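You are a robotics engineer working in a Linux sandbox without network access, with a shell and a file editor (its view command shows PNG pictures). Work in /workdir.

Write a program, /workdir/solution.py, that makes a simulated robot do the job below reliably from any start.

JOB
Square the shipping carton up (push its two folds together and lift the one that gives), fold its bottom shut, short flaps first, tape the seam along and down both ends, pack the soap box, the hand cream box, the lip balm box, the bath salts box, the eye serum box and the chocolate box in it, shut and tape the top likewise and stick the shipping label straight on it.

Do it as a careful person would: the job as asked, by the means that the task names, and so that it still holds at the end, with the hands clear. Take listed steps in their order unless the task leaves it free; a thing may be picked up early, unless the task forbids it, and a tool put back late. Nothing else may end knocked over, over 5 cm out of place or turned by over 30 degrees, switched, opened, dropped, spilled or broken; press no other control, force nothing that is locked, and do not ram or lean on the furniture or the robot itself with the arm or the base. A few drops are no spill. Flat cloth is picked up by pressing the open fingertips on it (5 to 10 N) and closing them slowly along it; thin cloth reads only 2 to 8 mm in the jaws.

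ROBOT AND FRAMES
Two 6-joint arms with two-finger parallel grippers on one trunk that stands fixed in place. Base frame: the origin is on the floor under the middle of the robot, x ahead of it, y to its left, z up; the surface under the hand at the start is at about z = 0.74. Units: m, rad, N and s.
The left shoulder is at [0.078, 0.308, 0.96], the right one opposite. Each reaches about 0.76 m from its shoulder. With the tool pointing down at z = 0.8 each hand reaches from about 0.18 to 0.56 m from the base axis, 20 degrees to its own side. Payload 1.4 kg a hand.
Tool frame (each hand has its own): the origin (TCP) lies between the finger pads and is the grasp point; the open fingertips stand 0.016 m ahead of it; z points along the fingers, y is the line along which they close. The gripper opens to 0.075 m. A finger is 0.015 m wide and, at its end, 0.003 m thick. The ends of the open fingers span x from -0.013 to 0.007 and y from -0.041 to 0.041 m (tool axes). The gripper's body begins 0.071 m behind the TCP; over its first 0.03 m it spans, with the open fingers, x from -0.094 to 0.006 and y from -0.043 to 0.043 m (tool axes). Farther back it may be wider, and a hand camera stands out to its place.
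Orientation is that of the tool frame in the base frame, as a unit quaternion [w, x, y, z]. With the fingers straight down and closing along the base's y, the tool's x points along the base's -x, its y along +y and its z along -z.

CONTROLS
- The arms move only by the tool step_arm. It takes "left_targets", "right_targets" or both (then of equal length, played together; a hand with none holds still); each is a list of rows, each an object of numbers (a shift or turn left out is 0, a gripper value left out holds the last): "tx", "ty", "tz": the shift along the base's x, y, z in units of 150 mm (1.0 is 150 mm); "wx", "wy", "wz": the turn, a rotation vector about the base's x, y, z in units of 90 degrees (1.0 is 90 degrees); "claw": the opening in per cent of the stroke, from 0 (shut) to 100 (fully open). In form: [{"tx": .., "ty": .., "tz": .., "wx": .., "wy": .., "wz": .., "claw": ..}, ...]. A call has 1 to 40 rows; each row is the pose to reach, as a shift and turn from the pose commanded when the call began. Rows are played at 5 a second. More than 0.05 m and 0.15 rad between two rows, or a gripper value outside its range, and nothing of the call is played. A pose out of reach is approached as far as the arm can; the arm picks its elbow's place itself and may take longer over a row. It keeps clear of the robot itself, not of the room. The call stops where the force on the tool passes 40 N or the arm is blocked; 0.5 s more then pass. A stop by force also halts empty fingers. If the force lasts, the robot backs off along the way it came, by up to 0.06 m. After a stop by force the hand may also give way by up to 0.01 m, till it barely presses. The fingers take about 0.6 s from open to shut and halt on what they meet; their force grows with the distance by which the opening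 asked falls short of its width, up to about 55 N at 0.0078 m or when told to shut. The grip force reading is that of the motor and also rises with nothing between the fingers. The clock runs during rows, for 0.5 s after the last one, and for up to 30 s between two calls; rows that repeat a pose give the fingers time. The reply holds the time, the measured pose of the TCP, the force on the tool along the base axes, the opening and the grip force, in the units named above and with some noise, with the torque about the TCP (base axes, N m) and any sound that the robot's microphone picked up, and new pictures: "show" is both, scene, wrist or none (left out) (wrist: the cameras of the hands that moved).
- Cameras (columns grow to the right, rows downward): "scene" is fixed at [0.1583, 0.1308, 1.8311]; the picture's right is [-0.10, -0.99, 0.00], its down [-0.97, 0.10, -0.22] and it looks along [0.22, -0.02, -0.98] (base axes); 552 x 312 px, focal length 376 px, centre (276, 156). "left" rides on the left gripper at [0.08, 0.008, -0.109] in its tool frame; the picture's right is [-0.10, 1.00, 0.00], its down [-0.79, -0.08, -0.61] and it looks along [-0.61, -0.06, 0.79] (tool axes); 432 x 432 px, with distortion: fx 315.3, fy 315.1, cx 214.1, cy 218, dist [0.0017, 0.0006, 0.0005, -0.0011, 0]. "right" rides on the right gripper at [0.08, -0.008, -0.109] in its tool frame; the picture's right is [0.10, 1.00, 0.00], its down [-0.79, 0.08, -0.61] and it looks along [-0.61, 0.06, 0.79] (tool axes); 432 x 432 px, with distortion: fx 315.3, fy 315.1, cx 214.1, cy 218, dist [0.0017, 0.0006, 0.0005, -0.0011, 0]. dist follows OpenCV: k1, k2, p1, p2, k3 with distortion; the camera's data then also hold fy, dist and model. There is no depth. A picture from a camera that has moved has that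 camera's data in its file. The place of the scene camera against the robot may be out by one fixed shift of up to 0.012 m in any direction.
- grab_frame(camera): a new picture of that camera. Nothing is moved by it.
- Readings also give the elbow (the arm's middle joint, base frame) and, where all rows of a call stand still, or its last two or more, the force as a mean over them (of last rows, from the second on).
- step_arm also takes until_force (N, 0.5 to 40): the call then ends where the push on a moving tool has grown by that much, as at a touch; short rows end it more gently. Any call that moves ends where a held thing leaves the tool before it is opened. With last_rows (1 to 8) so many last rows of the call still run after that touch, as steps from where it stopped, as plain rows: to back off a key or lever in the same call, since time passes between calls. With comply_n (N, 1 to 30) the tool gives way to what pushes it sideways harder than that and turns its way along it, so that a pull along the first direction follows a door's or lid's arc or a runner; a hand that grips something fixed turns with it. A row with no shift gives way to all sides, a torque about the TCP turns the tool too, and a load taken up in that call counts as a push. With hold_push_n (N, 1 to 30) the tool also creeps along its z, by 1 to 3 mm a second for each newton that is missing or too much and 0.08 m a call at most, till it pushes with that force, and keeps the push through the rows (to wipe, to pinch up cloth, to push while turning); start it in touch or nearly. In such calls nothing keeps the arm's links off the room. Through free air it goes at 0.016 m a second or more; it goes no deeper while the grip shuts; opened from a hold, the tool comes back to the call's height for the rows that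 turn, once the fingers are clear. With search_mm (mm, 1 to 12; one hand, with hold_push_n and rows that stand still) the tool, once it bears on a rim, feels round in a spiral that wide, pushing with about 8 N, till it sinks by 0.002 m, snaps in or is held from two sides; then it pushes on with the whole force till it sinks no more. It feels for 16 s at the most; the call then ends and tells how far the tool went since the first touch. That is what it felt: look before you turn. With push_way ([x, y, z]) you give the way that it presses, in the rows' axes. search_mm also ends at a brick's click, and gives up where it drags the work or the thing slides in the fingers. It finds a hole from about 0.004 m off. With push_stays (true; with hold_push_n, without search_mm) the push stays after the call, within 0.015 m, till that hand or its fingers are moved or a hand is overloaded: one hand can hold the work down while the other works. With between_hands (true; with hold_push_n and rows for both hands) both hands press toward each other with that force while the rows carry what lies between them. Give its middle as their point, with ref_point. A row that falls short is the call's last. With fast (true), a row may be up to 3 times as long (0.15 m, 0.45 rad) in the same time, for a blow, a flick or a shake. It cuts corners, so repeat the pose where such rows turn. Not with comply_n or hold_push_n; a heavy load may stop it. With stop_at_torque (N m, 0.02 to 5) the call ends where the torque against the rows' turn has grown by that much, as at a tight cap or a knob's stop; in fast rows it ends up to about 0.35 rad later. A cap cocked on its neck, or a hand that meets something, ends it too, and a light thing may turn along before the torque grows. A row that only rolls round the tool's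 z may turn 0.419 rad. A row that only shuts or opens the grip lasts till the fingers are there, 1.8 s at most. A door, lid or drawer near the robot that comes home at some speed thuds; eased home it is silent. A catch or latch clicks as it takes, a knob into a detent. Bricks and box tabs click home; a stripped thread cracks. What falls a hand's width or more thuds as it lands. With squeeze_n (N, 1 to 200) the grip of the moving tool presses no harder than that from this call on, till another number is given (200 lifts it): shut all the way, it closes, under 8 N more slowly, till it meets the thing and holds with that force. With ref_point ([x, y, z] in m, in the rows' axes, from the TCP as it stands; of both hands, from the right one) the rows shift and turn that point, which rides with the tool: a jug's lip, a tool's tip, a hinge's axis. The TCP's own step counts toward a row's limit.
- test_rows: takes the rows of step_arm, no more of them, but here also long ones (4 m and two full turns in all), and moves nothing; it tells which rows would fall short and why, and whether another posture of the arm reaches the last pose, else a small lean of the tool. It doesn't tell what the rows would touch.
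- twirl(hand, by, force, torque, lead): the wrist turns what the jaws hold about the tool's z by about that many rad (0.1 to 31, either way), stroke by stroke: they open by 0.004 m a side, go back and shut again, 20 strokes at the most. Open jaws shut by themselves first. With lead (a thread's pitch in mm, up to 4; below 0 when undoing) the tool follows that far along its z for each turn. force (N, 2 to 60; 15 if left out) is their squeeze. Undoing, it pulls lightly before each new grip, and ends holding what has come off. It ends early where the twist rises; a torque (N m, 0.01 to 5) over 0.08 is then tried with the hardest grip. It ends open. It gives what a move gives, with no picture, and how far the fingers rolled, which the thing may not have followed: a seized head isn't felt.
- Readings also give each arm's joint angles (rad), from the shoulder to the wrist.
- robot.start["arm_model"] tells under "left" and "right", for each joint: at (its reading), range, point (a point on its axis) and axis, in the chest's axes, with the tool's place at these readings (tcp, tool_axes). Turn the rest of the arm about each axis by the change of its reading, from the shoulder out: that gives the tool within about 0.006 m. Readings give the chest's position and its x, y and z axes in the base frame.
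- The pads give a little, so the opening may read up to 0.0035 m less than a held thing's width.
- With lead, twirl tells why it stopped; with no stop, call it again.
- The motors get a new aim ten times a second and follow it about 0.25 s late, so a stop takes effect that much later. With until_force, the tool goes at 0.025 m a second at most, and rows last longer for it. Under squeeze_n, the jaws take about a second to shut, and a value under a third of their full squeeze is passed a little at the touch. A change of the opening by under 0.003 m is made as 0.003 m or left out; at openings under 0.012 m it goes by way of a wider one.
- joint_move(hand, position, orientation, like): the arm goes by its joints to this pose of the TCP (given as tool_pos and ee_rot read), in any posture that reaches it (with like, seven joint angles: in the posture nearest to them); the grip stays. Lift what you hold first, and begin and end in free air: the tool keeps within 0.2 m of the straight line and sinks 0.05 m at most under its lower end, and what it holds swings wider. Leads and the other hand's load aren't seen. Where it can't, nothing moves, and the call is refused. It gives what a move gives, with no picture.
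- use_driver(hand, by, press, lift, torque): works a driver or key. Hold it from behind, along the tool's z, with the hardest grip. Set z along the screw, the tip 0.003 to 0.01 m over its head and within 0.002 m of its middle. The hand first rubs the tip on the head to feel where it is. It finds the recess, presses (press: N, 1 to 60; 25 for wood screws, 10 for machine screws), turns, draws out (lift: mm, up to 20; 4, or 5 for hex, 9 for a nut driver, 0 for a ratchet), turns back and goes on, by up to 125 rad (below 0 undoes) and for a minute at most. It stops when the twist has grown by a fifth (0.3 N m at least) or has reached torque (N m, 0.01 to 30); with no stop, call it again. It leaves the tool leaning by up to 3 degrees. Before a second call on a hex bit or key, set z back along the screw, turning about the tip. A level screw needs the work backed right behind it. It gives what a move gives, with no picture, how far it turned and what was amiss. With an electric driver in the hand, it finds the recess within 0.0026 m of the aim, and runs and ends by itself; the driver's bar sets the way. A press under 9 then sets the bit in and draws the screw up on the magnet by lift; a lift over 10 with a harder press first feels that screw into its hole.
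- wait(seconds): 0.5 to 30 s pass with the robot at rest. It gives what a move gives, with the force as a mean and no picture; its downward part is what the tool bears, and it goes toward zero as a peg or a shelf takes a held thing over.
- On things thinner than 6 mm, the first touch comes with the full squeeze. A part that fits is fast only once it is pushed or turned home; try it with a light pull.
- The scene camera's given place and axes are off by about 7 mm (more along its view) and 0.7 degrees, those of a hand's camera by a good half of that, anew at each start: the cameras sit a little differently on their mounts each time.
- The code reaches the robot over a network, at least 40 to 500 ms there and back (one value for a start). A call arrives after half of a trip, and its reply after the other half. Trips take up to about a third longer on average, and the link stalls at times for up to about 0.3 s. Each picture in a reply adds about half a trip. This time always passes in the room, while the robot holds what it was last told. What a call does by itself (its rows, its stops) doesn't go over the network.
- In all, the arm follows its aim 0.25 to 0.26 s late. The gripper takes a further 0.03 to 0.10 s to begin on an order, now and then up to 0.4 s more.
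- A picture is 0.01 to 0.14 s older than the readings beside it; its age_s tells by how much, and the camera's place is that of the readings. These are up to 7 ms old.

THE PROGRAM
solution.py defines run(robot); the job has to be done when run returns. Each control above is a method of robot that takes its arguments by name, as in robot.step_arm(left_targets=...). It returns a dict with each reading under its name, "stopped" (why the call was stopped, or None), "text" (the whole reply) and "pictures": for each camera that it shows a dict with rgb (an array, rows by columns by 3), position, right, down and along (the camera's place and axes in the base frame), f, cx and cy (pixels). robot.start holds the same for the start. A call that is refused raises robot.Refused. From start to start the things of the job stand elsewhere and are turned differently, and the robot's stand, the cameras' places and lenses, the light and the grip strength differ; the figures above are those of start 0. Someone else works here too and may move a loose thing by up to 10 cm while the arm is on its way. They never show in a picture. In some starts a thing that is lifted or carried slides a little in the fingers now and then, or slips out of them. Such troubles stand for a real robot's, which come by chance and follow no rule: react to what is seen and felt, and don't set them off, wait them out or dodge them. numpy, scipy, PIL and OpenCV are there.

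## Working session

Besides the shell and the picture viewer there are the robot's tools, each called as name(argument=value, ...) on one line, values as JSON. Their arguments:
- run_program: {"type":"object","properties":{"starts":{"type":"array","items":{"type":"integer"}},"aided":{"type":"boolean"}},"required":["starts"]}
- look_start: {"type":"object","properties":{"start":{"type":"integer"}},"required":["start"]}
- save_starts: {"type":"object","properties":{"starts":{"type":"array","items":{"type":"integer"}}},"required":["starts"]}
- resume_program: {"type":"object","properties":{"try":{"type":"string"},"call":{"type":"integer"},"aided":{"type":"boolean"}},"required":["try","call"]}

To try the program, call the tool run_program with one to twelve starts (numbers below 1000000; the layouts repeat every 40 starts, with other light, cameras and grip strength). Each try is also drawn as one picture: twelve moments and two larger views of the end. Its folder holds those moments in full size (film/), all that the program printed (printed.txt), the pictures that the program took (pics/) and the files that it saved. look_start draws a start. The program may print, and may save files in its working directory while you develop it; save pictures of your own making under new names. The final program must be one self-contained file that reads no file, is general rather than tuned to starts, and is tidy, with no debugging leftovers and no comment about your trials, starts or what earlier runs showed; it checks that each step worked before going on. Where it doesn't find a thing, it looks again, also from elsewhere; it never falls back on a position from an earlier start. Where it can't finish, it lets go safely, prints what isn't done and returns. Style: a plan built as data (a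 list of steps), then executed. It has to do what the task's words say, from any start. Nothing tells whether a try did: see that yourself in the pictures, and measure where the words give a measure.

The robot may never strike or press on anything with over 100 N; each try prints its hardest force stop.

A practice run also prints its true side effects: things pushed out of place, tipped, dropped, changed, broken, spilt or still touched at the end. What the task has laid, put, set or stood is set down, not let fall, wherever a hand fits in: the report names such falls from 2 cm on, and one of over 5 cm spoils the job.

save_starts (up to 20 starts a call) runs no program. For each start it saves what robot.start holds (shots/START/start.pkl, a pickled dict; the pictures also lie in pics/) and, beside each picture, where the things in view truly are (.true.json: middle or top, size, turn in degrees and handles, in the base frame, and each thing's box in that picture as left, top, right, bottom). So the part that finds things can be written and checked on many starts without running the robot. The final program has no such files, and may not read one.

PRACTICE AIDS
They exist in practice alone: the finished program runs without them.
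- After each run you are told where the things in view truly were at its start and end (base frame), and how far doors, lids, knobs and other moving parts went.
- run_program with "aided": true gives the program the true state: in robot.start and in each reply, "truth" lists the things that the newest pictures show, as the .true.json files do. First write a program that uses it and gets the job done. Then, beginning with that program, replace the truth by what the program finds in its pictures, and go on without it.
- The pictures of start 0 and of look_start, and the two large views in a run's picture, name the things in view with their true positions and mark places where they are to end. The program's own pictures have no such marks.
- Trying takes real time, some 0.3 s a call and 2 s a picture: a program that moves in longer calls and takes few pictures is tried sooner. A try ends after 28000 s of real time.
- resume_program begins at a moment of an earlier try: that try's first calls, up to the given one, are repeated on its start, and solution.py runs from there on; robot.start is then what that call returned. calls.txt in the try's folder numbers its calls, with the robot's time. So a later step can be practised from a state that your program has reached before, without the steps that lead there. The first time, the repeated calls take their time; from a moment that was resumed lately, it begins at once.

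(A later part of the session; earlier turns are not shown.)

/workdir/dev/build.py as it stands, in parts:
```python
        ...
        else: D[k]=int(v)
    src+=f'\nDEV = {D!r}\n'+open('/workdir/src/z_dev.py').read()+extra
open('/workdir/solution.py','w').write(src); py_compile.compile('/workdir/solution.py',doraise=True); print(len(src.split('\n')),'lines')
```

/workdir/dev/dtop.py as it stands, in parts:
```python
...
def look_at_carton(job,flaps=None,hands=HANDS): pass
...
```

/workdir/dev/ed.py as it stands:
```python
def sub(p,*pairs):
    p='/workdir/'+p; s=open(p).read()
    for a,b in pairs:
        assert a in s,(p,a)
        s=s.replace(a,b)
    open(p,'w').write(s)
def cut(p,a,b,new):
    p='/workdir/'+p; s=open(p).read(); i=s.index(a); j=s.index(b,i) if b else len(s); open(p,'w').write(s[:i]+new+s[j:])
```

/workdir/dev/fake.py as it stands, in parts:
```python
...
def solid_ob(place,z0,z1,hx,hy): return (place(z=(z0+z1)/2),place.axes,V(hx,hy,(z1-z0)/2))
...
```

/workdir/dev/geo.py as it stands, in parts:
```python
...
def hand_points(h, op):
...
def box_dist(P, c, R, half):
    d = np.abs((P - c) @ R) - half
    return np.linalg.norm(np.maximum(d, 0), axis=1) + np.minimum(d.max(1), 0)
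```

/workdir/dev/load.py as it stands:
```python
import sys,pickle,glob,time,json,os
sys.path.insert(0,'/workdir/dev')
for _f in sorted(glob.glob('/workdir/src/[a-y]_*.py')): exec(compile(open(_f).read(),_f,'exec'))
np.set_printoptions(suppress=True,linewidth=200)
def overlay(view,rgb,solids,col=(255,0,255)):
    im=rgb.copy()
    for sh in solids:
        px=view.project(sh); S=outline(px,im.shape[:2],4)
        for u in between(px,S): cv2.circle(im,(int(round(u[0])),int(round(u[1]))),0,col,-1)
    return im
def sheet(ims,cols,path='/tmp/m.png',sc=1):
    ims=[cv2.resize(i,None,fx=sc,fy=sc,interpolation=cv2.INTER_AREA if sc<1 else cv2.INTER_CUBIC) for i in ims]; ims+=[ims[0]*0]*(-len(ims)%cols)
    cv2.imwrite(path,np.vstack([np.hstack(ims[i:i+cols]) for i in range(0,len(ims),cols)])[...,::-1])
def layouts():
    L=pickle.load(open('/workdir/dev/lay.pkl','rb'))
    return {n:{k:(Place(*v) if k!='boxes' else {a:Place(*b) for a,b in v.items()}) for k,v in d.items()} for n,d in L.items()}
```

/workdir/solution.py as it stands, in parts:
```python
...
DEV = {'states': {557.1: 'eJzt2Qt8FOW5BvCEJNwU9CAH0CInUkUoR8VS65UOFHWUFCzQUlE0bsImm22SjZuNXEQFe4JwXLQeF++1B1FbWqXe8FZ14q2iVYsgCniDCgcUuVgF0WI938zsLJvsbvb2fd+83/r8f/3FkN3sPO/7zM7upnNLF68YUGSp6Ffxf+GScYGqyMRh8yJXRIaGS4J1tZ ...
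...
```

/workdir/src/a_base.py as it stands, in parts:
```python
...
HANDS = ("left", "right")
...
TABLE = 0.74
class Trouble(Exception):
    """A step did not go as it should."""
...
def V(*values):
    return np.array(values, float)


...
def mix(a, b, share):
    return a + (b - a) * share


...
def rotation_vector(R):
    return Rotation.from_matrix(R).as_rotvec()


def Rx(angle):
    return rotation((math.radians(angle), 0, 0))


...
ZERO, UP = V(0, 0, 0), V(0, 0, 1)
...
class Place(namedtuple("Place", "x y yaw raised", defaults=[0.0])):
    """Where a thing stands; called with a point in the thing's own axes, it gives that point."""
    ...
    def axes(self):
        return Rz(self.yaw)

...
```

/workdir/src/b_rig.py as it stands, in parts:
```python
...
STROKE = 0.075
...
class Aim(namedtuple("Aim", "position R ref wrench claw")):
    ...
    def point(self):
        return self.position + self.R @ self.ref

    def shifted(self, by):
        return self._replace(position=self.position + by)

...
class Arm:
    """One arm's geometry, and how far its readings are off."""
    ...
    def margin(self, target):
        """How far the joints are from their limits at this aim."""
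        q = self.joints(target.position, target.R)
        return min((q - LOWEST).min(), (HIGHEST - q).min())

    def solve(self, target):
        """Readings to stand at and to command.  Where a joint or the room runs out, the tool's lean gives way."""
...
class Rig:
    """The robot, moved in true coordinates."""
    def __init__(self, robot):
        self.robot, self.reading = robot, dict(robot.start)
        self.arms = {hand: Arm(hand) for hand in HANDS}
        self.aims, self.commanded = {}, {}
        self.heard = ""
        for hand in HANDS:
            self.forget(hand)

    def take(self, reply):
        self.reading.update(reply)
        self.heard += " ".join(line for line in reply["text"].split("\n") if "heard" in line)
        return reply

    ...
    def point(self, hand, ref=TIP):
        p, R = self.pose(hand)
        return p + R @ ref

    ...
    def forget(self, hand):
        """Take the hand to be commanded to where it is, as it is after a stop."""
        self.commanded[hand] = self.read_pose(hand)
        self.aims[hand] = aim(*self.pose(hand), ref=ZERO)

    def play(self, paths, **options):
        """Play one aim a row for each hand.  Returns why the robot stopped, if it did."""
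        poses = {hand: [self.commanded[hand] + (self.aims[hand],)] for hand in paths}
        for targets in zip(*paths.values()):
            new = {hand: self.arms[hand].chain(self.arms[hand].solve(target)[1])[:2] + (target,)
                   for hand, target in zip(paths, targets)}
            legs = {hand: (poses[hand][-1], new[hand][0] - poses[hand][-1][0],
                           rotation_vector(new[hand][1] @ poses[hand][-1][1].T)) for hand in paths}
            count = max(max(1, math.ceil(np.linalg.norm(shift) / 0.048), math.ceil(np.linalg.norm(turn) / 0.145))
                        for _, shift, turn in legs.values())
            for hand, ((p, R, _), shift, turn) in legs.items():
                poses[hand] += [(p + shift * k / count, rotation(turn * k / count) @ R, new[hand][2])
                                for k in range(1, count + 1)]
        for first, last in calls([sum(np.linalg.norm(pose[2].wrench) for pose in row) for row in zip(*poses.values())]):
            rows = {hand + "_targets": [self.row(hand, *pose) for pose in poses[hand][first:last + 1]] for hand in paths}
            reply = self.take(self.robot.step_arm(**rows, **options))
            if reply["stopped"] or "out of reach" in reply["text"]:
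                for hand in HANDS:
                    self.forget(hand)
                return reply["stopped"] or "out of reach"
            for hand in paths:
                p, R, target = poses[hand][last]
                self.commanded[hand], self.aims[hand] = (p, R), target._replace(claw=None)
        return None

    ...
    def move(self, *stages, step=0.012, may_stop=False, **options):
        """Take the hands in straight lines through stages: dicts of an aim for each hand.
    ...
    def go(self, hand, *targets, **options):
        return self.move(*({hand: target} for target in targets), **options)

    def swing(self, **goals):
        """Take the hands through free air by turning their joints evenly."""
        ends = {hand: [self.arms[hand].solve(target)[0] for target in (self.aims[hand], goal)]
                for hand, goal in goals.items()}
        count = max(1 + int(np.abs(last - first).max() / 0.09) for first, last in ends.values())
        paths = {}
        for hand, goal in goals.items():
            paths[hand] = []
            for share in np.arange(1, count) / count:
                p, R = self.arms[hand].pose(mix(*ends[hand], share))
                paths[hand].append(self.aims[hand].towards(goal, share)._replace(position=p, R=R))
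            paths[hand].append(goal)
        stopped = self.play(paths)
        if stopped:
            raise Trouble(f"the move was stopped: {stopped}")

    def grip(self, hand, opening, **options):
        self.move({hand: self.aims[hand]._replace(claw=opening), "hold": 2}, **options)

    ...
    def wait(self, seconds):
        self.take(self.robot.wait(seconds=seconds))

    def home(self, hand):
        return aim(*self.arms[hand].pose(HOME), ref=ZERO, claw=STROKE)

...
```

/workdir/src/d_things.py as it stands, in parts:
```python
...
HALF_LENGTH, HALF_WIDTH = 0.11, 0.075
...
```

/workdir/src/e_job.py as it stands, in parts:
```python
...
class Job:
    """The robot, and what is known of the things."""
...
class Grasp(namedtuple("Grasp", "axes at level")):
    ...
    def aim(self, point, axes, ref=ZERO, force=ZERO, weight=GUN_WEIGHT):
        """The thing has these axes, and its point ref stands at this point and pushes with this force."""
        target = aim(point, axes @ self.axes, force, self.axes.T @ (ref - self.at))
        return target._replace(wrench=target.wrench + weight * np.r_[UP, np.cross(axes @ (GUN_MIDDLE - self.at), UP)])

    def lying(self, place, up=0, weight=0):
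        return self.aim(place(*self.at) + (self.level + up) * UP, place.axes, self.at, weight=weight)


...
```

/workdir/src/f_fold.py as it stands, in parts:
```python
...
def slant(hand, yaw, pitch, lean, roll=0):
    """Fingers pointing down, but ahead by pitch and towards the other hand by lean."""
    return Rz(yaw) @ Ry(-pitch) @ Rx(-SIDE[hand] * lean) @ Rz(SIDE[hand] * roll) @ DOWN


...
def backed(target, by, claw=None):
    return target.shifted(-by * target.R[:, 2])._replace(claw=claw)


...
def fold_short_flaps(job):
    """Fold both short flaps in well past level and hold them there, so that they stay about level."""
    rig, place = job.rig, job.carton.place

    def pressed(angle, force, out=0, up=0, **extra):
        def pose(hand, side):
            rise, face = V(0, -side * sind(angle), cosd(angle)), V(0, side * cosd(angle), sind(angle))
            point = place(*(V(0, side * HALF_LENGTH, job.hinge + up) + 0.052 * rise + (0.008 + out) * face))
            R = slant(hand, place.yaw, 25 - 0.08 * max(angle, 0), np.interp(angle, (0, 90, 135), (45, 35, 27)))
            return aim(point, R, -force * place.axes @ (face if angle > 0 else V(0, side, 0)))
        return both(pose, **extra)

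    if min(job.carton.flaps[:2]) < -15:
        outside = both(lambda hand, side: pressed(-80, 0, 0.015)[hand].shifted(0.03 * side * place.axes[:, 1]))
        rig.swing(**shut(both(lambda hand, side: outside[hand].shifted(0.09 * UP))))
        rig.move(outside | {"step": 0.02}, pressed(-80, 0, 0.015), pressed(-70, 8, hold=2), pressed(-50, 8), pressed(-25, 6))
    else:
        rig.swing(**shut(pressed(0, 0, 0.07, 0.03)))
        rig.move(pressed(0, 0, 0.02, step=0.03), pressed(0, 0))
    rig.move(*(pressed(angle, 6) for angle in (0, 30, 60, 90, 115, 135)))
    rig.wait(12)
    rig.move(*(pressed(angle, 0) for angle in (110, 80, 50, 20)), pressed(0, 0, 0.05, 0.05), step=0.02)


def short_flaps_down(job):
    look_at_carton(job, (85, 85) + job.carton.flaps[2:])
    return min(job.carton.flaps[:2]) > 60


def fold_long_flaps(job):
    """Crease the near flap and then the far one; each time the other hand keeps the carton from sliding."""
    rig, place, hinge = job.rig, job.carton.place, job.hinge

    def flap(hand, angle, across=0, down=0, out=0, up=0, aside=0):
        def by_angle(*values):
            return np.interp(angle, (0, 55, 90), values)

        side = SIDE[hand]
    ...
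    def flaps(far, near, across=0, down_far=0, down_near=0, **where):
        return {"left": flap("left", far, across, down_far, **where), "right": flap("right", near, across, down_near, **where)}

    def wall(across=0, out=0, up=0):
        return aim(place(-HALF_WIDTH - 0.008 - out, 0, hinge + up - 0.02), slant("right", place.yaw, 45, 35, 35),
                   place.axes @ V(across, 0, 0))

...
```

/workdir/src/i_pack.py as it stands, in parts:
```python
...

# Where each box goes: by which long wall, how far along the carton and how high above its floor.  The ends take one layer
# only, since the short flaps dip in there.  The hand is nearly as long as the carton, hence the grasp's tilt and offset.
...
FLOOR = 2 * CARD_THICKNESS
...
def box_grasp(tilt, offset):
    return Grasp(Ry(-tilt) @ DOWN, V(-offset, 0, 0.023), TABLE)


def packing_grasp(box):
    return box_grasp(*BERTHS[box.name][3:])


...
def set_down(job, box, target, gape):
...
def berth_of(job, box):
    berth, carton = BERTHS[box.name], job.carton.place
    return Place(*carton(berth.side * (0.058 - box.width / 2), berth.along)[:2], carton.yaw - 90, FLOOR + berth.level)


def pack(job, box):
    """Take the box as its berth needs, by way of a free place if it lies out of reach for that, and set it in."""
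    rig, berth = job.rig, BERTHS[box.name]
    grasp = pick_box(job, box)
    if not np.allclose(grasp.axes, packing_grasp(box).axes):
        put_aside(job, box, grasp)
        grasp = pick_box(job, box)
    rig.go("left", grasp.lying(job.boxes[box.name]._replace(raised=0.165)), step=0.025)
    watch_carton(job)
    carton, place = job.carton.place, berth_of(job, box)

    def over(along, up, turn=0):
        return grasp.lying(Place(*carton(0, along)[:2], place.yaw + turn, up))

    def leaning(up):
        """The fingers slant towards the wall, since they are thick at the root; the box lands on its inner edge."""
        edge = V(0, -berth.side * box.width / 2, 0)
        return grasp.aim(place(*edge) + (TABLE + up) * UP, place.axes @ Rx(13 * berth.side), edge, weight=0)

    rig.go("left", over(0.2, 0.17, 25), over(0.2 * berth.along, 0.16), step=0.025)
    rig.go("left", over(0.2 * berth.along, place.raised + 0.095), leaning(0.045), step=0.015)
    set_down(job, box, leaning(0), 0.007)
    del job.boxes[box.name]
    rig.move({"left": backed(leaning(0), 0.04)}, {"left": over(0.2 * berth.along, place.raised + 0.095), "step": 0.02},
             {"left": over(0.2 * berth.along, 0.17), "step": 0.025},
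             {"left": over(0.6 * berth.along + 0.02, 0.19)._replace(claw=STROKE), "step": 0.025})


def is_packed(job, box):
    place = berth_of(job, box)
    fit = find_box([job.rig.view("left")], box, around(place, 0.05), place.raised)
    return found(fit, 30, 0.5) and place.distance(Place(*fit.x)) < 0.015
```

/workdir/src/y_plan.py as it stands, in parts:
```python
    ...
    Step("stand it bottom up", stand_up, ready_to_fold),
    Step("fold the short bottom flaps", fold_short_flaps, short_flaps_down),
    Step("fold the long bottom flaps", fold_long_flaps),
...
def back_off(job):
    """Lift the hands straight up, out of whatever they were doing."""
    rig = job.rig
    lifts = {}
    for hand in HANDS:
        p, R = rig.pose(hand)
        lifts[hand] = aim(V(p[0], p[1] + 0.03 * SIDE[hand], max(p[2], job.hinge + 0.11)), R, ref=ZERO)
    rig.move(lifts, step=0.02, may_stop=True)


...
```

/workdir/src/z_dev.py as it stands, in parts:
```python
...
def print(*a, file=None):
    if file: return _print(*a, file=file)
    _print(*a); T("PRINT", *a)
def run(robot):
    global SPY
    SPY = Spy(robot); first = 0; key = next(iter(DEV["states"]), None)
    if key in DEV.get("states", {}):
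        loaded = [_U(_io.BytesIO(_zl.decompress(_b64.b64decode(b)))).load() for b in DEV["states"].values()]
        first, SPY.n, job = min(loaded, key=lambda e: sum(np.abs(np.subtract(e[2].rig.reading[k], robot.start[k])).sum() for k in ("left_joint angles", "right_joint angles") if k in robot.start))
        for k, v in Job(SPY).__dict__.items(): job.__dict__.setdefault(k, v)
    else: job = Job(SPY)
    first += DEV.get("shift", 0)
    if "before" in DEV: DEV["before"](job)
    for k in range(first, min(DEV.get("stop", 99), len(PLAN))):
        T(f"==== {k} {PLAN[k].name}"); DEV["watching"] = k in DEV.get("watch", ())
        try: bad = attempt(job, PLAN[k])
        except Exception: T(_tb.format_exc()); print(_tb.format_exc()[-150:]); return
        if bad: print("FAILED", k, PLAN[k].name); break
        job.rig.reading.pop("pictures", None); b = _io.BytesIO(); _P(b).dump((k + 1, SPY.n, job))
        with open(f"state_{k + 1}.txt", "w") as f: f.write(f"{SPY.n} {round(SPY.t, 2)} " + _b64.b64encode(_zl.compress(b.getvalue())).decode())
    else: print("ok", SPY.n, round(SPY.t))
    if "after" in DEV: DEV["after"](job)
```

```bash
cd /workdir; cat dev/dtop.py; cat dev/fake.py | head -60; cat dev/ed.py; cat dev/geo.py | head -40
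```

```text
exec(open('/workdir/dev/fake.py').read())
Rig.settle=lambda s,**k:None
holds_gun=lambda rig:True
look_at_gun=lambda job:None
def look_at_carton(job,flaps=None,hands=HANDS): pass
for n in map(int,sys.argv[1].split(',')):
    job=fake_job(n); job.boxes={}; job.hinge=HINGE_TOP_UP; job.carton=Carton(job.spot._replace(yaw=10),0,(-66,-66,0,0)); job.gun=parking_place(job)
    for f in (fold_short_flaps,fold_long_flaps,take_gun,tape_end,turn_carton,park_gun,restore_gun):
        all_obst(job,False)
        if f in (take_gun,restore_gun): job.rig.obst=job.rig.obst[:1]
        try: f(job)
        except Trouble as e: pass
        tip=min(r[h][2] for r,_,_ in LOG for h in r)
        print(n,f.__name__,report(f.__name__ in sys.argv),f"tip {tip:.0f}")
"""ideal robot for dry runs: reports lean given away and clearances"""
exec(open('/workdir/dev/load.py').read()); import geo
from scipy.spatial import cKDTree
class Fake:
    class Refused(Exception): pass
    def __init__(s):
        s.start={'t':0,'text':''}; s.t=0
        for h in HANDS: s.set(s.start,h,HOME); s.start[h+'_opening']=0.075
    def set(s,d,h,q):
        p,R=Arm(h).pose(q); x,y,z,w=Rotation.from_matrix(R).as_quat(); d.update({h+'_tool_pos':p,h+'_ee_rot':[w,x,y,z],h+'_joint angles':np.insert(q,2,0),h+'_contact_force':[0,0,0]})
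    def wait(s,seconds): s.t+=seconds; return {'text':''}
LOG=[]
def cloud(rig,h,q,op):
    p,R,_,pts=rig.arms[h].chain(q); P,tip=geo.hand_points(h,op); g=getattr(getattr(rig,'job',None),'grasp',None)
    if g is not None and h=='right':
        G=np.vstack([GUN_ROLL,GUN_NOSE,GUN_HANDLE])-GUN_LEVEL*UP; P=np.vstack([P,(G-g.at)@g.axes]); tip=np.r_[tip,np.ones(len(G),bool)]
    return P@R.T+p,tip
def fplay(s,paths,**o):
    W={}; rec={}
    for h in HANDS:
        op=s.opening(h); W[h]=[]
        if h not in paths: W[h]=[cloud(s,h,s.q(h),op)[0]]*len(next(iter(paths.values()))); continue
        give=miss=jump=0; ql=s.q(h)
        for t in paths[h]:
            q=s.arms[h].solve(t)[0]; p,R=s.arms[h].pose(q); op=op if t.claw is None else max(t.claw,getattr(s,'held',{}).get(h,0)); jump=max(jump,np.abs(q-ql).max()); ql=q
            give=max(give,np.degrees(np.linalg.norm(rotation_vector(R@t.R.T)))); miss=max(miss,np.linalg.norm(p+R@t.ref-t.point)); P,tip=cloud(s,h,q,op); W[h].append(P)
        s.robot.set(s.reading,h,q); s.reading[h+'_opening']=op; s.aims[h]=t._replace(claw=None)
        ob=[(V(0,0,0.24),np.eye(3),V(2,2,0.5)),(V(0,0,0.5),np.eye(3),V(0.18,0.45,0.39))]+getattr(s,'obst',[])
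        D=np.array([np.min([geo.box_dist(w,*b) for b in ob],0) for w in W[h]]); rec[h]=(give,miss*1000,D[:,tip].min()*1000,D[:,~tip].min()*1000,jump)
    hh=min(cKDTree(a).query(c)[0].min() for a,c in list(zip(W['left'],W['right']))[::2]); s.robot.t+=0.2*len(W['left'])+0.7
    s.heard='rip snap'; LOG.append((rec,hh*1000,len(W['left'])))
Rig.play=fplay
def report(full=False):
    if full:
        for rec,hh,n in LOG: print(f'  {n:3d} rows',' '.join(f"{h[0]}: give {r[0]:2.0f} miss {r[1]:2.0f} tip {r[2]:3.0f} body {r[3]:3.0f} dq {r[4]:.2f} |" for h,r in rec.items()),f'hands {hh:.0f}')
    s=' '.join(f"{h[0]} give {max([r[h][0] for r,_,_ in LOG if h in r]+[0]):2.0f} miss {max([r[h][1] for r,_,_ in LOG if h in r]+[0]):2.0f} body {min([r[h][3] for r,_,_ in LOG if h in r]+[999]):3.0f} |" for h in HANDS)+f" hands {min(x[1] for x in LOG):.0f}"; LOG.clear(); return s
def fake_job(n):
    d=layouts()[n]; job=Job(Fake()); job.rig.job=job; job.flat,job.gun,job.gun_home,job.label,job.boxes=d['flat'],d['gun'],d['gun'],d['label'],d['boxes']
    job.boxes={k:v._replace(yaw=wrap(v.yaw,180)) for k,v in job.boxes.items()}
    src=open('/workdir/src/e_job.py').read(); import textwrap; exec(textwrap.dedent(src[src.index('    xs, ys, _, _ ='):src.index('def look_at_carton')]),globals(),{'job':job}); return job
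def solid_ob(place,z0,z1,hx,hy): return (place(z=(z0+z1)/2),place.axes,V(hx,hy,(z1-z0)/2))
def all_obst(job,carton=True):
    ob=[solid_ob(Place(*job.label(0.012)[:2],job.label.yaw),0.74,0.815,0.07,0.05)]+[solid_ob(job.boxes[b.name],0.74,0.74+b.height,b.length/2,b.width/2) for b in BOXES if b.name in job.boxes]
    if job.grasp is None: ob+=[solid_ob(Place(*job.gun(0.035,0.011)[:2],0),0.74,0.792,0.05,0.05),solid_ob(Place(*job.gun(0,-0.018)[:2],job.gun.yaw),0.74,0.783,0.153,0.012)]
    job.rig.obst=ob+([solid_ob(job.carton.place,0.74,job.hinge,0.078,0.113)] if carton else [])
def sub(p,*pairs):
    p='/workdir/'+p; s=open(p).read()
    for a,b in pairs:
        assert a in s,(p,a)
        s=s.replace(a,b)
    open(p,'w').write(s)
def cut(p,a,b,new):
    p='/workdir/'+p; s=open(p).read(); i=s.index(a); j=s.index(b,i) if b else len(s); open(p,'w').write(s[:i]+new+s[j:])
import numpy as np
def hand_points(h, op):
    P = []; tip = []
    for z in np.linspace(0.016, -0.071, 12):
        d = 0.016 - z; t = 0.003 + d * 0.27
        for x in np.linspace(0.007, -0.008 - d, 2 + int(d / 0.015)):
            for y in (op / 2, op / 2 + t):
                for s in (1, -1): P.append((x, s * y, z)); tip.append(d < 0.02)
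    for z in np.linspace(-0.071, -0.10, 3):
        for x in np.linspace(-0.094, 0.006, 6):
            for y in np.linspace(-0.043, 0.043, 5): P.append((x, y, z)); tip.append(False)
    for z in np.linspace(-0.10, -0.2, 6):
        for a in np.linspace(0, 6.28, 10): P.append((-0.044 + 0.036 * np.cos(a), 0.036 * np.sin(a), z)); tip.append(False)
    for x in np.linspace(0.0, 0.10, 7):
        for y in (-0.02, 0.02):
            for z in (-0.105, -0.135): P.append((x, y, z)); tip.append(False)
    return np.array(P), np.array(tip)
def box_dist(P, c, R, half):
    d = np.abs((P - c) @ R) - half
    return np.linalg.norm(np.maximum(d, 0), axis=1) + np.minimum(d.max(1), 0)
```

```bash
cd /workdir; cat > /tmp/w.py <<'E'
exec(open('/workdir/dev/fake.py').read())
arm=Arm('right')
for y in (0.035,0.095):
  place=Place(0.412,y,10)
  for hinge in (0.84,0.912):
    print('y',y,'hinge',hinge)
    for pitch,lean,roll in ((45,35,35),(35,35,50),(30,40,60),(35,30,70),(40,30,70),(45,25,80),(35,45,40),(25,45,35),(40,20,80)):
        t=aim(place(-HALF_WIDTH-0.008,0,hinge-0.02),slant('right',place.yaw,pitch,lean,roll),place.axes@V(10,0,0))
        q=arm.solve(t)[0]; p,R=arm.pose(q); P,tip=geo.hand_points('right',0); W=P@R.T+p
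        d=geo.box_dist(W,*solid_ob(place,0.74,hinge,0.078,0.113))
        print('  ',pitch,lean,roll,'give %.0f'%np.degrees(np.linalg.norm(rotation_vector(R@t.R.T))),'margin %.2f'%arm.margin(t),'body %.0f'%(d[~tip].min()*1000),'tip %.0f'%(d[tip].min()*1000), 'low %.3f'%W[:,2].min(), q.round(2))
E
python3 /tmp/w.py
```

```text
y 0.035 hinge 0.84
   45 35 35 give 18 margin 0.50 body -8 tip -8 low 0.817 [ 0.61  0.38  2.34 -0.3   1.17  1.07]
   35 35 50 give 0 margin 0.60 body -6 tip -6 low 0.818 [ 0.64  0.36  2.45 -0.46  1.27  1.27]
   30 40 60 give 0 margin 0.61 body -9 tip -10 low 0.816 [ 0.58  0.42  2.42 -0.44  1.12  1.44]
   35 30 70 give 0 margin 0.41 body -3 tip -5 low 0.816 [ 0.68  0.34  2.49 -0.45  1.37  1.64]
   40 30 70 give 0 margin 0.43 body -2 tip -4 low 0.817 [ 0.7   0.35  2.55 -0.59  1.42  1.62]
   45 25 80 give 0 margin 0.24 body 1 tip -0 low 0.816 [ 0.77  0.36  2.61 -0.7   1.58  1.81]
   35 45 40 give 0 margin 0.61 body -12 tip -9 low 0.817 [ 0.57  0.44  2.43 -0.57  1.05  1.07]
   25 45 35 give 0 margin 0.74 body -13 tip -10 low 0.818 [ 0.55  0.45  2.3  -0.32  0.99  1.02]
   40 20 80 give 0 margin 0.18 body 2 tip 0 low 0.817 [ 0.8   0.3   2.53 -0.45  1.65  1.87]
y 0.035 hinge 0.912
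   45 35 35 give 0 margin 0.59 body -2 tip -5 low 0.887 [ 0.69  0.08  2.45 -0.33  1.36  0.98]
   35 35 50 give 0 margin 0.69 body -6 tip -6 low 0.890 [ 0.64  0.12  2.35 -0.12  1.27  1.27]
   30 40 60 give 0 margin 0.61 body -9 tip -10 low 0.888 [ 0.58  0.17  2.34 -0.11  1.12  1.44]
   35 30 70 give 0 margin 0.41 body -3 tip -5 low 0.888 [ 0.68  0.09  2.39 -0.1   1.37  1.64]
   40 30 70 give 0 margin 0.43 body -2 tip -4 low 0.889 [ 0.7   0.07  2.46 -0.23  1.42  1.62]
   45 25 80 give 0 margin 0.24 body 1 tip -0 low 0.888 [ 0.77  0.05  2.53 -0.31  1.58  1.81]
   35 45 40 give 0 margin 0.68 body -12 tip -9 low 0.889 [ 0.57  0.19  2.36 -0.25  1.05  1.07]
   25 45 35 give 0 margin 0.82 body -13 tip -10 low 0.890 [ 0.55  0.24  2.22 -0.02  0.99  1.02]
   40 20 80 give 0 margin 0.18 body 2 tip 0 low 0.889 [ 0.8   0.04  2.43 -0.09  1.65  1.87]
y 0.095 hinge 0.84
   45 35 35 give 18 margin 0.68 body -8 tip -8 low 0.817 [ 0.75  0.48  2.18 -0.27  1.26  1.18]
   35 35 50 give 0 margin 0.68 body -6 tip -6 low 0.818 [ 0.78  0.46  2.28 -0.42  1.37  1.37]
   30 40 60 give 0 margin 0.49 body -9 tip -10 low 0.816 [ 0.73  0.51  2.26 -0.42  1.22  1.55]
   35 30 70 give 0 margin 0.31 body -3 tip -5 low 0.816 [ 0.82  0.45  2.31 -0.39  1.47  1.74]
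   40 30 70 give 0 margin 0.33 body -2 tip -4 low 0.817 [ 0.84  0.45  2.37 -0.52  1.52  1.72]
   45 25 80 give 0 margin 0.15 body 1 tip -0 low 0.816 [ 0.91  0.45  2.42 -0.6   1.69  1.89]
   35 45 40 give 0 margin 0.76 body -12 tip -9 low 0.817 [ 0.72  0.53  2.28 -0.56  1.16  1.18]
   25 45 35 give 0 margin 0.88 body -13 tip -10 low 0.818 [ 0.69  0.54  2.16 -0.32  1.09  1.14]
   40 20 80 give 0 margin 0.09 body 2 tip 0 low 0.817 [ 0.93  0.42  2.33 -0.36  1.74  1.96]
y 0.095 hinge 0.912
   45 35 35 give 0 margin 0.76 body -2 tip -5 low 0.887 [ 0.83  0.22  2.29 -0.32  1.47  1.06]
   35 35 50 give 0 margin 0.68 body -6 tip -6 low 0.890 [ 0.78  0.25  2.2  -0.12  1.37  1.37]
   30 40 60 give 0 margin 0.49 body -9 tip -10 low 0.888 [ 0.73  0.29  2.19 -0.13  1.22  1.55]
   35 30 70 give 0 margin 0.31 body -3 tip -5 low 0.888 [ 0.82  0.23  2.23 -0.09  1.47  1.74]
   40 30 70 give 0 margin 0.33 body -2 tip -4 low 0.889 [ 0.84  0.22  2.29 -0.21  1.52  1.72]
   45 25 80 give 0 margin 0.15 body 1 tip -0 low 0.888 [ 0.91  0.2   2.35 -0.28  1.69  1.89]
   35 45 40 give 0 margin 0.82 body -12 tip -9 low 0.889 [ 0.72  0.3   2.22 -0.27  1.16  1.18]
   25 45 35 give 0 margin 0.90 body -13 tip -10 low 0.890 [ 0.69  0.35  2.09 -0.05  1.09  1.14]
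   40 20 80 give 0 margin 0.09 body 2 tip 0 low 0.889 [ 0.93  0.2   2.24 -0.05  1.74  1.96]
```

```bash
cd /workdir; python3 - <<'E'
exec(open('dev/ed.py').read())
cut('src/i_pack.py','# Where each box goes','FLOOR =','''# Where each box goes: how far across and along the carton, and how high above its floor.  The ends take one layer only,
# since the short flaps dip in there.  The hand is nearly as long as the carton, hence the grasp's tilt and offset.
Berth = namedtuple("Berth", "across along level tilt offset crosswise", defaults=[False])
BERTHS = {"soap box": Berth(0.032, 0.047, 0, 0, -0.014), "hand cream box": Berth(0.038, -0.051, 0, 8, 0.026),
          "lip balm box": Berth(0.043, -0.002, 0.03, 4, 0), "bath salts box": Berth(-0.033, -0.045, 0, 8, 0.02),
          "eye serum box": Berth(-0.042, 0.05, 0, 0, -0.016), "chocolate box": Berth(-0.019, 0, 0.032, 0, 0.02, True)}
''')
sub('src/i_pack.py',('V(-offset, 0, 0.023)','V(-offset, 0, 0.025)'),('BERTHS[box.name][3:])','BERTHS[box.name][3:5])'),
('return Place(*carton(berth.side * (0.058 - box.width / 2), berth.along)[:2], carton.yaw - 90, FLOOR + berth.level)',
 'return Place(*carton(berth.across, berth.along)[:2], carton.yaw - 90 * (not berth.crosswise), FLOOR + berth.level)'))
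cut('src/i_pack.py','    carton, place = job.carton.place, berth_of','def is_packed','''    carton, place = job.carton.place, berth_of(job, box)
    side, shaft = (0, berth.across) if berth.crosswise else (np.sign(berth.across), 0)

    def over(along, up, across=shaft):
        return grasp.lying(Place(*carton(across, along)[:2], place.yaw, up))

    def leaning(up):
        """The fingers slant towards the wall, since they are thick at the root; the box lands on its inner edge."""
        edge = V(0, -side * box.width / 2, 0)
        return grasp.aim(place(*edge) + (TABLE + up) * UP, place.axes @ Rx(13 * side), edge, weight=0)

    rig.go("left", grasp.lying(Place(*carton(0, 0.2)[:2], mix(place.yaw, 0, 0.3), 0.17)), over(0.2 * berth.along, 0.16), step=0.025)
    rig.go("left", over(0.2 * berth.along, place.raised + 0.095), leaning(0.045), step=0.015)
    set_down(job, box, leaning(0), 0.007)
    del job.boxes[box.name]
    rig.move({"left": backed(leaning(0), 0.04)}, {"left": over(0.2 * berth.along, place.raised + 0.095), "step": 0.02},
             {"left": over(0.2 * berth.along, 0.17), "step": 0.025},
             {"left": over(0.6 * berth.along + 0.02, 0.19, -shaft)._replace(claw=STROKE), "step": 0.025})


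''')
sub('src/f_fold.py',('hinge + up - 0.02), slant("right", place.yaw, 45, 35, 35)','hinge + up - 0.02), slant("right", place.yaw, 38, 32, 55)'),
('''    rig.wait(12)
    rig.move(*(pressed(angle, 0) for angle in (110, 80, 50, 20)), pressed(0, 0, 0.05, 0.05), step=0.02)
''','''    rig.wait(12)
    depth = job.hinge - max(rig.point(hand)[2] for hand in HANDS)
    rig.move(*(pressed(angle, 0) for angle in (110, 80, 50, 20)), pressed(0, 0, 0.05, 0.05), step=0.02)
    look_at_carton(job, (85, 85) + job.carton.flaps[2:])
    if depth < 0.03:
        raise Trouble("a short flap did not go far enough down")
'''))
cut('src/f_fold.py','def short_flaps_down','def fold_long_flaps','')
sub('src/y_plan.py',(', fold_short_flaps, short_flaps_down)',', fold_short_flaps)'))
sub('src/b_rig.py',('''        self.heard = ""
        for hand in HANDS:
            self.forget(hand)
''','''        self.heard, self.adrift = "", False
        for hand in HANDS:
            self.forget(hand)
'''),('''                for hand in HANDS:
                    self.forget(hand)
                return''','''                self.adrift = True
                for hand in HANDS:
                    self.forget(hand)
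                return'''),
('''    def play(self, paths''','''    def resume(self):
        """After a stop the commands are known only roughly: give them anew, once the hands are in free air."""
        for hand in HANDS:
            p, R = self.commanded[hand]
            x, y, z, w = Rotation.from_matrix(R).as_quat().tolist()
            self.take(self.robot.joint_move(hand=hand, position=p.tolist(), orientation=[w, x, y, z],
                                            like=list(self.reading[hand + "_joint angles"])))
        self.adrift = False

    def play(self, paths'''),
('''        stopped = self.play(paths)
        if stopped:
            raise Trouble(f"the move was stopped: {stopped}")
''','''        stopped = self.play(paths)
        if stopped:
            raise Trouble(f"the move was stopped: {stopped}")
        if self.adrift:
            self.resume()
'''))
sub('src/z_dev.py',('''        for k, v in Job(SPY).__dict__.items(): job.__dict__.setdefault(k, v)
''','''        for k, v in Job(SPY).__dict__.items(): job.__dict__.setdefault(k, v)
        for k, v in Rig(SPY).__dict__.items(): job.rig.__dict__.setdefault(k, v)
'''))
E
cat > /tmp/x1.py <<'E'
def _exp(job):
    rig = job.rig
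    rig.adrift = True
    rig.swing(left=rig.home("left"), right=rig.home("right"))
    rig.swing(left=rig.home("left").shifted(V(0.03,0,0)), right=rig.home("right").shifted(V(0.03,0,0)))
DEV["after"] = _exp
E
python3 dev/build.py from=79:22 stop=25 tries=1 show=choc,lip watch=24 split=2 extra=/tmp/x1.py; python3 dev/dtop.py 13,8,0
```

```text
resume 079_start13 call 230
1734 lines
13 fold_short_flaps l give  0 miss  0 body  43 | r give  0 miss  0 body  57 | hands 111 tip 66
13 fold_long_flaps l give  0 miss  0 body 107 | r give 11 miss  0 body   9 | hands 47 tip 77
13 take_gun l give  0 miss  0 body 999 | r give  3 miss  0 body  28 | hands 143 tip 2
13 tape_end l give  0 miss  0 body 121 | r give  1 miss  0 body  78 | hands 41 tip 9
13 turn_carton l give 25 miss  0 body   9 | r give  6 miss  0 body  75 | hands 99 tip 20
13 park_gun l give  0 miss  0 body  75 | r give  3 miss  0 body  28 | hands 267 tip 0
13 restore_gun l give  0 miss  0 body 999 | r give  0 miss  0 body  32 | hands 255 tip 0
8 fold_short_flaps l give  0 miss  0 body  43 | r give  0 miss  0 body  41 | hands 111 tip 32
8 fold_long_flaps l give  0 miss  0 body 107 | r give 11 miss  0 body   9 | hands 47 tip 77
8 take_gun l give  0 miss  0 body 999 | r give  0 miss  0 body  23 | hands 142 tip 3
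8 tape_end l give  0 miss  0 body 121 | r give  1 miss  0 body  51 | hands 41 tip 9
8 turn_carton l give 25 miss  0 body   9 | r give  8 miss  0 body  75 | hands 99 tip -14
8 park_gun l give  0 miss  0 body  77 | r give  0 miss  0 body  28 | hands 215 tip 0
8 restore_gun l give  0 miss  0 body 999 | r give  0 miss  0 body  32 | hands 226 tip 0
0 fold_short_flaps l give  0 miss  0 body  43 | r give  0 miss  0 body  60 | hands 111 tip 66
0 fold_long_flaps l give  0 miss  0 body 107 | r give 11 miss  0 body   9 | hands 47 tip 77
0 take_gun l give  0 miss  0 body 999 | r give  0 miss  0 body  27 | hands 142 tip 2
0 tape_end l give  0 miss  0 body 121 | r give  1 miss  0 body  74 | hands 41 tip 9
0 turn_carton l give 25 miss  0 body   9 | r give  8 miss  0 body  75 | hands 99 tip 4
0 park_gun l give  0 miss  0 body  77 | r give  0 miss  0 body  28 | hands 272 tip 0
0 restore_gun l give  0 miss  0 body 999 | r give  0 miss  0 body  32 | hands 269 tip -0
```

resume_program(try="079_start13", call=230, aided=true)

```text
start 13: the program ran to its end; ended at 729 s after 102 calls; force stops 0; side effects: none; picture: runs/082_start13/film.png
truly, at the start (base frame, m): shipping carton middle [0.485, 0.11, 0.742], turned -90.0 degrees; soap box middle [0.39, 0.31, 0.754], turned -86.0 degrees; shipping carton inside top [0.443, 0.11, 0.818], turned -90.0 degrees; hand cream box middle [0.39, 0.405, 0.755], turned -95.0 degrees; lip balm box middle [0.512, 0.31, 0.752], turned -93.0 degrees; bath salts box middle [0.512, 0.405, 0.756], turned -84.0 degrees; eye serum box middle [0.634, 0.31, 0.756], turned -88.0 degrees; chocolate box middle [0.634, 0.405, 0.751], turned -94.0 degrees; shipping label middle [0.47, -0.41, 0.815], turned -90.0 degrees; shipping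 carton back bottom flap middle [0.399, -0.04, 0.751], turned to 0.0 degrees (shut 90.0, open 0.0); shipping carton front bottom flap middle [0.399, 0.11, 0.742], turned to 0.0 degrees (shut 90.0, open 0.0); shipping carton left bottom flap middle [0.403, 0.145, 0.748], turned to 0.0 degrees (shut 90.0, open 0.0); shipping carton back wall middle [0.485, -0.04, 0.751], turned to 178.0 degrees (shut 90.0, open 0.0); shipping carton left wall middle [0.485, 0.145, 0.748], turned to 2.0 degrees (shut 90.0, open 0.0); shipping carton back top flap middle [0.571, -0.04, 0.751], turned to 0.0 degrees (shut 90.0, open 0.0); shipping carton front top flap middle [0.571, 0.11, 0.742], turned to 0.0 degrees (shut 90.0, open 0.0)
truly, at the end (base frame, m): shipping carton middle [0.315, 0.053, 0.79], turned 118.0 degrees; soap box middle [0.387, 0.146, 0.761], turned -151.0 degrees; hand cream box middle [0.439, 0.064, 0.762], turned -147.0 degrees; lip balm box middle [0.417, 0.115, 0.788], turned -148.0 degrees; bath salts box middle [0.38, 0.038, 0.763], turned -151.0 degrees; chocolate box middle [0.366, 0.083, 0.79], turned -64.0 degrees; shipping label middle [0.47, -0.41, 0.815], turned -90.0 degrees; shipping carton right top flap middle [0.348, 0.155, 0.84], turned to 81.6 degrees (shut 90.0, open 0.0); shipping carton front top flap middle [0.321, 0.056, 0.876], turned to 9.2 degrees (shut 90.0, open 0.0); shipping carton right wall middle [0.33, 0.188, 0.79], turned to 89.9 degrees (shut 90.0, open 0.0); shipping carton back top flap middle [0.44, 0.12, 0.874], turned to 18.9 degrees (shut 90.0, open 0.0); blue tape gun middle [0.358, -0.255, 0.769], turned -79.0 degrees; shipping carton left top flap middle [0.418, 0.024, 0.84], turned to 81.5 degrees (shut 90.0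, open 0.0); shipping carton back wall middle [0.451, 0.126, 0.79], turned to 90.1 degrees (shut 90.0, open 0.0); shipping carton front bottom flap middle [0.349, 0.071, 0.742], turned to 90.0 degrees (shut 90.0, open 0.0); shipping carton back bottom flap middle [0.417, 0.108, 0.742], turned to 90.0 degrees (shut 90.0, open 0.0)
truly, parts that move: shipping carton back bottom flap turns from 90 (shut) to 0 (open) degrees: 0 at the start, 0 to 90 on the way, 90 at the end; shipping carton front bottom flap turns from 90 (shut) to 0 (open) degrees: 0 at the start, 0 to 90.1 on the way, 90 at the end; shipping carton left bottom flap turns from 90 (shut) to 0 (open) degrees: 0 at the start, 0 to 89.8 on the way, 89.7 at the end; shipping carton back wall turns from 90 (shut) to 0 (open) degrees: 178 at the start, 89.1 to 178 on the way, 90.1 at the end; shipping carton left wall turns from 90 (shut) to 0 (open) degrees: 2 at the start, 2 to 90.9 on the way, 89.9 at the end; shipping carton back top flap turns from 90 (shut) to 0 (open) degrees: 0 at the start, -1.5 to 30 on the way, 18.9 at the end; shipping carton front top flap turns from 90 (shut) to 0 (open) degrees: 0 at the start, 0 to 23.1 on the way, 9.2 at the end; shipping carton right top flap turns from 90 (shut) to 0 (open) degrees: -64.5 at the start, -64.5 to 135.2 on the way, 81.6 at the end
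fold the long top flaps: a long flap did not go down
FAILED 24 fold the long top flaps
```

```bash
cd /workdir; cut -c1-215 runs/082_start13/trace.txt | sed 's/label\[[^]]*\] y[-0-9.]* t0//; s/ Bw9[0-9.]*//; s/ [FLRB]b[0-9.]*//g; s/ op0//g' | awk 'NR<=75'
```

```text
==== 22 pack the chocolate box
[231] t=560 | l [0.575 0.415 0.908] e[0 2 1] r0 F[5 2 2] op75 
[232] left t=560 C[0.339, 0.042, 0.79] y100 t90 in[0.414, 0.055, 0.748] lip[0.457, 0.066, 0.789] y-166.0 t87 chocolate[0.634, 0.405, 0.751] y-94.0 t90 Bt-1.4 Ft1.1 Lt-63.2 Lw90.9 Rt-64.5
    fit [ 0.641  0.406 -4.279] share 1.00 n 78
[233] t=563 | l [0.618 0.41  0.769] e[-2  3  4] r0 F[-7 -2 -0] op75 
[234] t=564 | l [0.619 0.407 0.764] e[-3  2  3] r0 F[-3  0  0] op75 
[235] t=566 | l [0.62  0.407 0.763] e[-2  2  3] r0 F[-2 -0 -1] op53 
[236] t=567 | l [0.615 0.407 0.786] e[-5 -1 -9] r1 F[-0  0 -1] op53 
[237] t=570 | l [0.383 0.379 0.811] e[-1 -1 -4] r1 F[ 2  0 -1] op53 
[238] t=572 | l [0.382 0.379 0.778] e[-2 -1  1] r0 F[0 0 0] op53 
[239] t=572 | l [0.382 0.379 0.775] e[-3 -2 -1] r1 F[-1 -0 -0] op53 
[240] t=573 | l [0.384 0.38  0.777] e[-3 -2 -1] r1 F[-2 -2  1] op53 
[241] t=575 | l [0.387 0.381 0.763] e[-0 -1  2] r0 F[-1  0  1] op53 
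[242] t=576 | l [0.387 0.381 0.763] e[-0 -1  2] r0 F[ 0 -1  0] op70 
[243] t=578 | l [0.363 0.379 0.822] e[ 0 -1  1] r0 F[-1 -0 -1] op70 
[244] t=580 | l [0.384 0.38  0.917] e[-1  0  2] r0 F[-2 -1  0] op75 
[245] left t=580 C[0.339, 0.042, 0.79] y100 t90 in[0.414, 0.055, 0.748] lip[0.457, 0.066, 0.789] y-166.0 t87 chocolate[0.404, 0.378, 0.751] y-90.0 t90 Bt-1.4 Ft1.1 Lt-63.2 Lw90.9 Rt-64.5 Rw90.9
    fit [ 0.405  0.379 -0.307] share 1.00 n 80
[246] t=583 | l [0.387 0.379 0.768] e[ 1 -0  3] r0 F[-2 -1  1] op75 
[247] t=584 | l [0.385 0.379 0.766] e[ 1 -0  3] r0 F[-2 -1  1] op75 
[248] t=587 | l [0.385 0.379 0.764] e[ 1 -0  2] r0 F[-0 -0  0] op53 
[249] t=588 | l [0.382 0.378 0.792] e[-3 -1 -3] r1 F[-1 -0 -2] op53 
[250] t=590 | l [0.383 0.378 0.927] e[-2 -1 -3] r1 F[-1 -0 -1] op53 
[251] t=591 | r [ 0.301 -0.123  1.052] e[1 3 1] r0 F[0 0 1] op75 
[252] right t=591 C[0.339, 0.042, 0.79] y100 t90 in[0.414, 0.055, 0.748] lip[0.457, 0.066, 0.789] y-166.0 t87 chocolate[0.404, 0.377, 0.914] y-90.0 t91 Bt-1.4 Ft1.1 Lt-63.2 Lw90.9 Rt-64.5 Rw90.9
    fit [  0.416   0.056   9.427  -2.503 -64.571 -67.055   2.301  -2.074] share 0.85 n 122
[253] t=595 | l [0.377 0.052 0.927] e[-0  2  2] r0 F[-3  3 -1] op53 
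[254] t=596 | l [0.398 0.052 0.827] e[ 1 -1  3] r0 F[ 0  0 -0] op53 
[255] t=598 | l [0.398 0.052 0.794] e[ 1 -2  3] r0 F[ 1 -0  0] op53 
[256] t=598 | l [0.398 0.052 0.791] e[ 1 -3  3] r0 F[-0 -0  0] op53 
[257] t=600 | l [0.396 0.054 0.776] e[-0 -1  4] r0 F[ 1 -0  1] op53 
[258] t=601 | l [0.396 0.055 0.776] e[-1 -1  4] r0 F[-1 -0 -0] op61 
[259] t=604 | l [0.41  0.076 0.955] e[-2 -0 -0] r0 F[-5  2 -2] op75 
[260] left t=604 C[0.339, 0.042, 0.79] y100 t90 in[0.414, 0.055, 0.748] lip[0.457, 0.066, 0.789] y-166.0 t87 chocolate[0.397, 0.053, 0.79] y-80.0 t90 Bt-1.4 Bw89.1 Ft1.1 Lt-63.2 Lw90.9 Rt-64.5 Rw90.9
    fit [ 0.397  0.055 10.293] share 0.81 n 73
==== 23 fold the short top flaps
[261] t=608 | l [0.383 0.249 0.916] e[-1 -0 -0] r0 F[3 2 0] | r [ 0.446 -0.134  0.916] e[-2  2 -0] r0 F[2 1 0] 
[262] t=612 | l [0.386 0.182 0.887] e[ -7 -12   4] r4 F[-0  1 -3] | r [ 0.426 -0.067  0.886] e[-12  14   2] r4 F[-0 -1 -1] 
[263] t=615 | l [0.395 0.133 0.802] e[-9 10 -7] r3 F[-1 -2  4] | r [ 0.422 -0.019  0.802] e[-5 -9 -7] r3 F[-1  2  2] 
[265] t=631 | l [0.386 0.22  0.937] e[-2 -3 -5] r1 F[-0 -1 -1] | r [ 0.443 -0.11   0.938] e[-0 -1 -4] r1 F[ 2  0 -1] 
[266] t=636 | l [0.273 0.171 1.037] e[ 1 -1  1] r1 F[ 2 -2  1] op75 | r [ 0.265 -0.068  1.029] e[ 1 -0  2] r1 F[1 0 1] op75 
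[267] left t=636 C[0.338, 0.044, 0.79] y100 t90 in[0.414, 0.057, 0.748] lip[0.457, 0.068, 0.788] y-167.0 t88 chocolate[0.397, 0.055, 0.79] y-80.0 t90 Bt-1.5 Ft1.1 Lt81.5 Lw90.9 Rt81.6 Rw90.9
[268] right t=636 C[0.338, 0.044, 0.79] y100 t90 in[0.414, 0.057, 0.748] lip[0.457, 0.068, 0.788] y-167.0 t88 chocolate[0.397, 0.055, 0.79] y-80.0 t90 Bt-1.5 Ft1.1 Lt81.5 Lw90.9 Rt81.6 Rw90.9
    fit [ 0.412  0.061  9.626 -0.37  85.192 85.537  2.575 -0.905] share 0.76 n 236
    fit [  0.413   0.053   9.881  -2.062  88.344 -31.546   2.386  -0.635] share 0.77 n 223
    fit [  0.412   0.061   9.569  -0.351 -26.493  85.558   2.624  -0.66 ] share 0.76 n 226
    fit [  0.412   0.06    9.492  -1.249 -26.511 -26.968   2.597   1.216] share 0.73 n 201
==== 24 fold the long top flaps
[269] t=642 | l [0.486 0.244 0.951] e[-1 -3  3] r0 F[-2 -0  0] | r [ 0.337 -0.125  0.948] e[ 0 -1 -0] r0 F[1 0 0] 
[270] t=644 | l [0.516 0.077 0.912] e[-4 -2  2] r0 F[-2  0 -0] | r [0.302 0.04  0.907] e[-2 -3 -3] r2 F[-2 -3 -1] GIVE2 
[271] scene t=644 C[0.338, 0.044, 0.79] y100 t90 lip[0.457, 0.068, 0.788] y-167.0 t88 chocolate[0.397, 0.055, 0.79] y-80.0 t90 Bt-1.5 Bw89.1 Ft1.1 Lt81.5 Lw90.9 Rt81.6 Rw90.9
[272] t=646 | l [0.483 0.072 0.898] e[-8 -3 -0] r2 F[ 3  2 -0] | r [0.343 0.045 0.908] e[ 9 -2 10] r3 F[-3 -1  2] GIVE5 
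[273] scene t=646 C[0.337, 0.042, 0.79] y101 t90 lip[0.455, 0.068, 0.789] y-166.0 t88 chocolate[0.395, 0.054, 0.79] y-79.0 t90 Bt11.3 Bw89.1 Ft8.5 Lt81.5 Lw90.9 Rt81.6 Rw90.9
[274] t=648 | l [0.484 0.08  0.893] e[ 9  8 -3] r2 F[5 1 2] | r [0.37  0.061 0.897] e[-6  6 18] r3 F[-12  -6  14] 
[275] scene t=648 C[0.348, 0.056, 0.79] y97 t90 lip[0.466, 0.077, 0.788] y-169.0 t88 chocolate[0.407, 0.066, 0.79] y-84.0 t90 Bt21.1 Ft23.1 Lt82.3 Lw90 Rt82.7 Rw90
[276] t=649 | l [0.498 0.081 0.9  ] e[17  8  2] r5 F[-0  2 -0] | r [0.348 0.058 0.838] e[-38   1 -14] r8 F[-6  1 10] 
[277] scene t=649 C[0.355, 0.06, 0.79] y96 t90 lip[0.473, 0.079, 0.788] y-170.0 t88 chocolate[0.414, 0.069, 0.79] y-86.0 t90 Bt17.1 Ft22 Lt82.2 Lw90 Rt82.4 Rw90
[279] t=656 | l [0.503 0.08  0.902] e[18  7  4] r5 F[2 1 1] | r [0.364 0.054 0.866] e[-15  -1  -9] r3 F[-1  1  0] 
[280] scene t=656 C[0.363, 0.052, 0.79] y100 t90 lip[0.48, 0.078, 0.788] y-167.0 t88 chocolate[0.422, 0.065, 0.79] y-82.0 t90 Bt17.1 Ft11.9 Lt81.5 Lw90 Rt81.6 Rw90
[281] t=657 | l [0.515 0.076 0.904] e[ 4 -2  6] r1 F[-4  1  0] | r [0.358 0.051 0.894] e[-1 -1 -2] r1 F[ 1  1 -1] 
[282] scene t=657 C[0.363, 0.052, 0.79] y99 t90 lip[0.48, 0.078, 0.788] y-167.0 t88 chocolate[0.421, 0.065, 0.79] y-82.0 t90 Bt8.6 Ft9.3 Lt81.5 Lw90 Rt81.6 Rw90
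[283] t=661 | l [0.504 0.066 0.932] e[-0 -0 -2] r1 F[ 0 -0 -0] | r [0.317 0.046 0.822] e[1 2 2] r10 F[-2 -1  1] GIVE11 
[284] scene t=661 C[0.363, 0.052, 0.79] y99 t90 lip[0.48, 0.078, 0.788] y-167.0 t88 chocolate[0.421, 0.065, 0.79] y-82.0 t90 Bt7.7 Ft9.3 Lt81.5 Lw90 Rt81.6 Rw90
[285] t=662 | l [0.496 0.064 0.924] e[ 5 -1  5] r1 F[ 4 -2  1] | r [0.326 0.045 0.816] e[-5 -2 -4] r2 F[-1 -0  1] GIVE6 
[286] scene t=662 C[0.364, 0.052, 0.79] y100 t90 lip[0.481, 0.078, 0.788] y-167.0 t88 chocolate[0.422, 0.064, 0.79] y-82.0 t90 Bt7.9 Ft9.3 Lt81.5 Lw90 Rt81.6 Rw90
[287] t=664 | l [0.463 0.063 0.916] e[7 4 7] r3 F[5 3 7] | r [0.347 0.039 0.82 ] e[17 -8 -0] r4 F[-4 -2  1] 
[288] scene t=664 C[0.353, 0.038, 0.79] y107 t90 lip[0.466, 0.079, 0.788] y-159.0 t88 chocolate[0.409, 0.058, 0.79] y-74.0 t90 Bt20.1 Ft18.1 Lt81.8 Lw89.9 Rt81.7 Rw90
[289] NOTE ['stopped in row 7 (left hand): the arm was blocked (hand on something outside); the commanded pose is now the measured one']
[289] t=667 | l [0.479 0.063 0.915] e[38  7 31] r11 F[-0  2  1] | r [0.339 0.041 0.819] e[ 8 -6 -1] r2 F[-2 -1  0] stopped in row 7 (left hand): the arm was blocked (hand on something outside); the commanded
[290] scene t=667 C[0.346, 0.039, 0.79] y111 t90 lip[0.456, 0.088, 0.788] y-155.0 t88 chocolate[0.401, 0.063, 0.79] y-71.0 t90 Bt12.9 Ft16 Lt81.5 Lw89.9 Rt81.6 Rw89.9
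[292] t=675 | l [0.477 0.051 0.903] e[37 -4 34] r9 F[6 3 3] | r [0.319 0.044 0.821] e[ 4 -1  1] r10 F[-3 -2  1] GIVE11 
[293] scene t=675 C[0.342, 0.037, 0.79] y113 t90 lip[0.45, 0.089, 0.789] y-153.0 t88 chocolate[0.396, 0.063, 0.79] y-69.0 t90 Bt20.3 Ft14.2 Lt81.8 Lw89.9 Rt81.8 Rw89.9
[294] t=677 | l [0.458 0.057 0.92 ] e[ 6 -1 15] r2 F[0 3 4] | r [0.314 0.044 0.852] e[4 0 2] r1 F[ 0 -0  1] GIVE7 
[295] scene t=677 C[0.337, 0.03, 0.79] y111 t90 lip[0.446, 0.079, 0.788] y-155.0 t88 chocolate[0.391, 0.054, 0.79] y-71.0 t90 Bt15.7 Ft9.3 Lt81.5 Lw89.9 Rt81.6 Rw89.9
[296] t=679 | l [0.489 0.065 0.921] e[-15  -2 -12] r5 F[-1  0 -1] | r [0.32  0.044 0.825] e[ 4 -1  5] r10 F[-2 -1  2] GIVE11 
```

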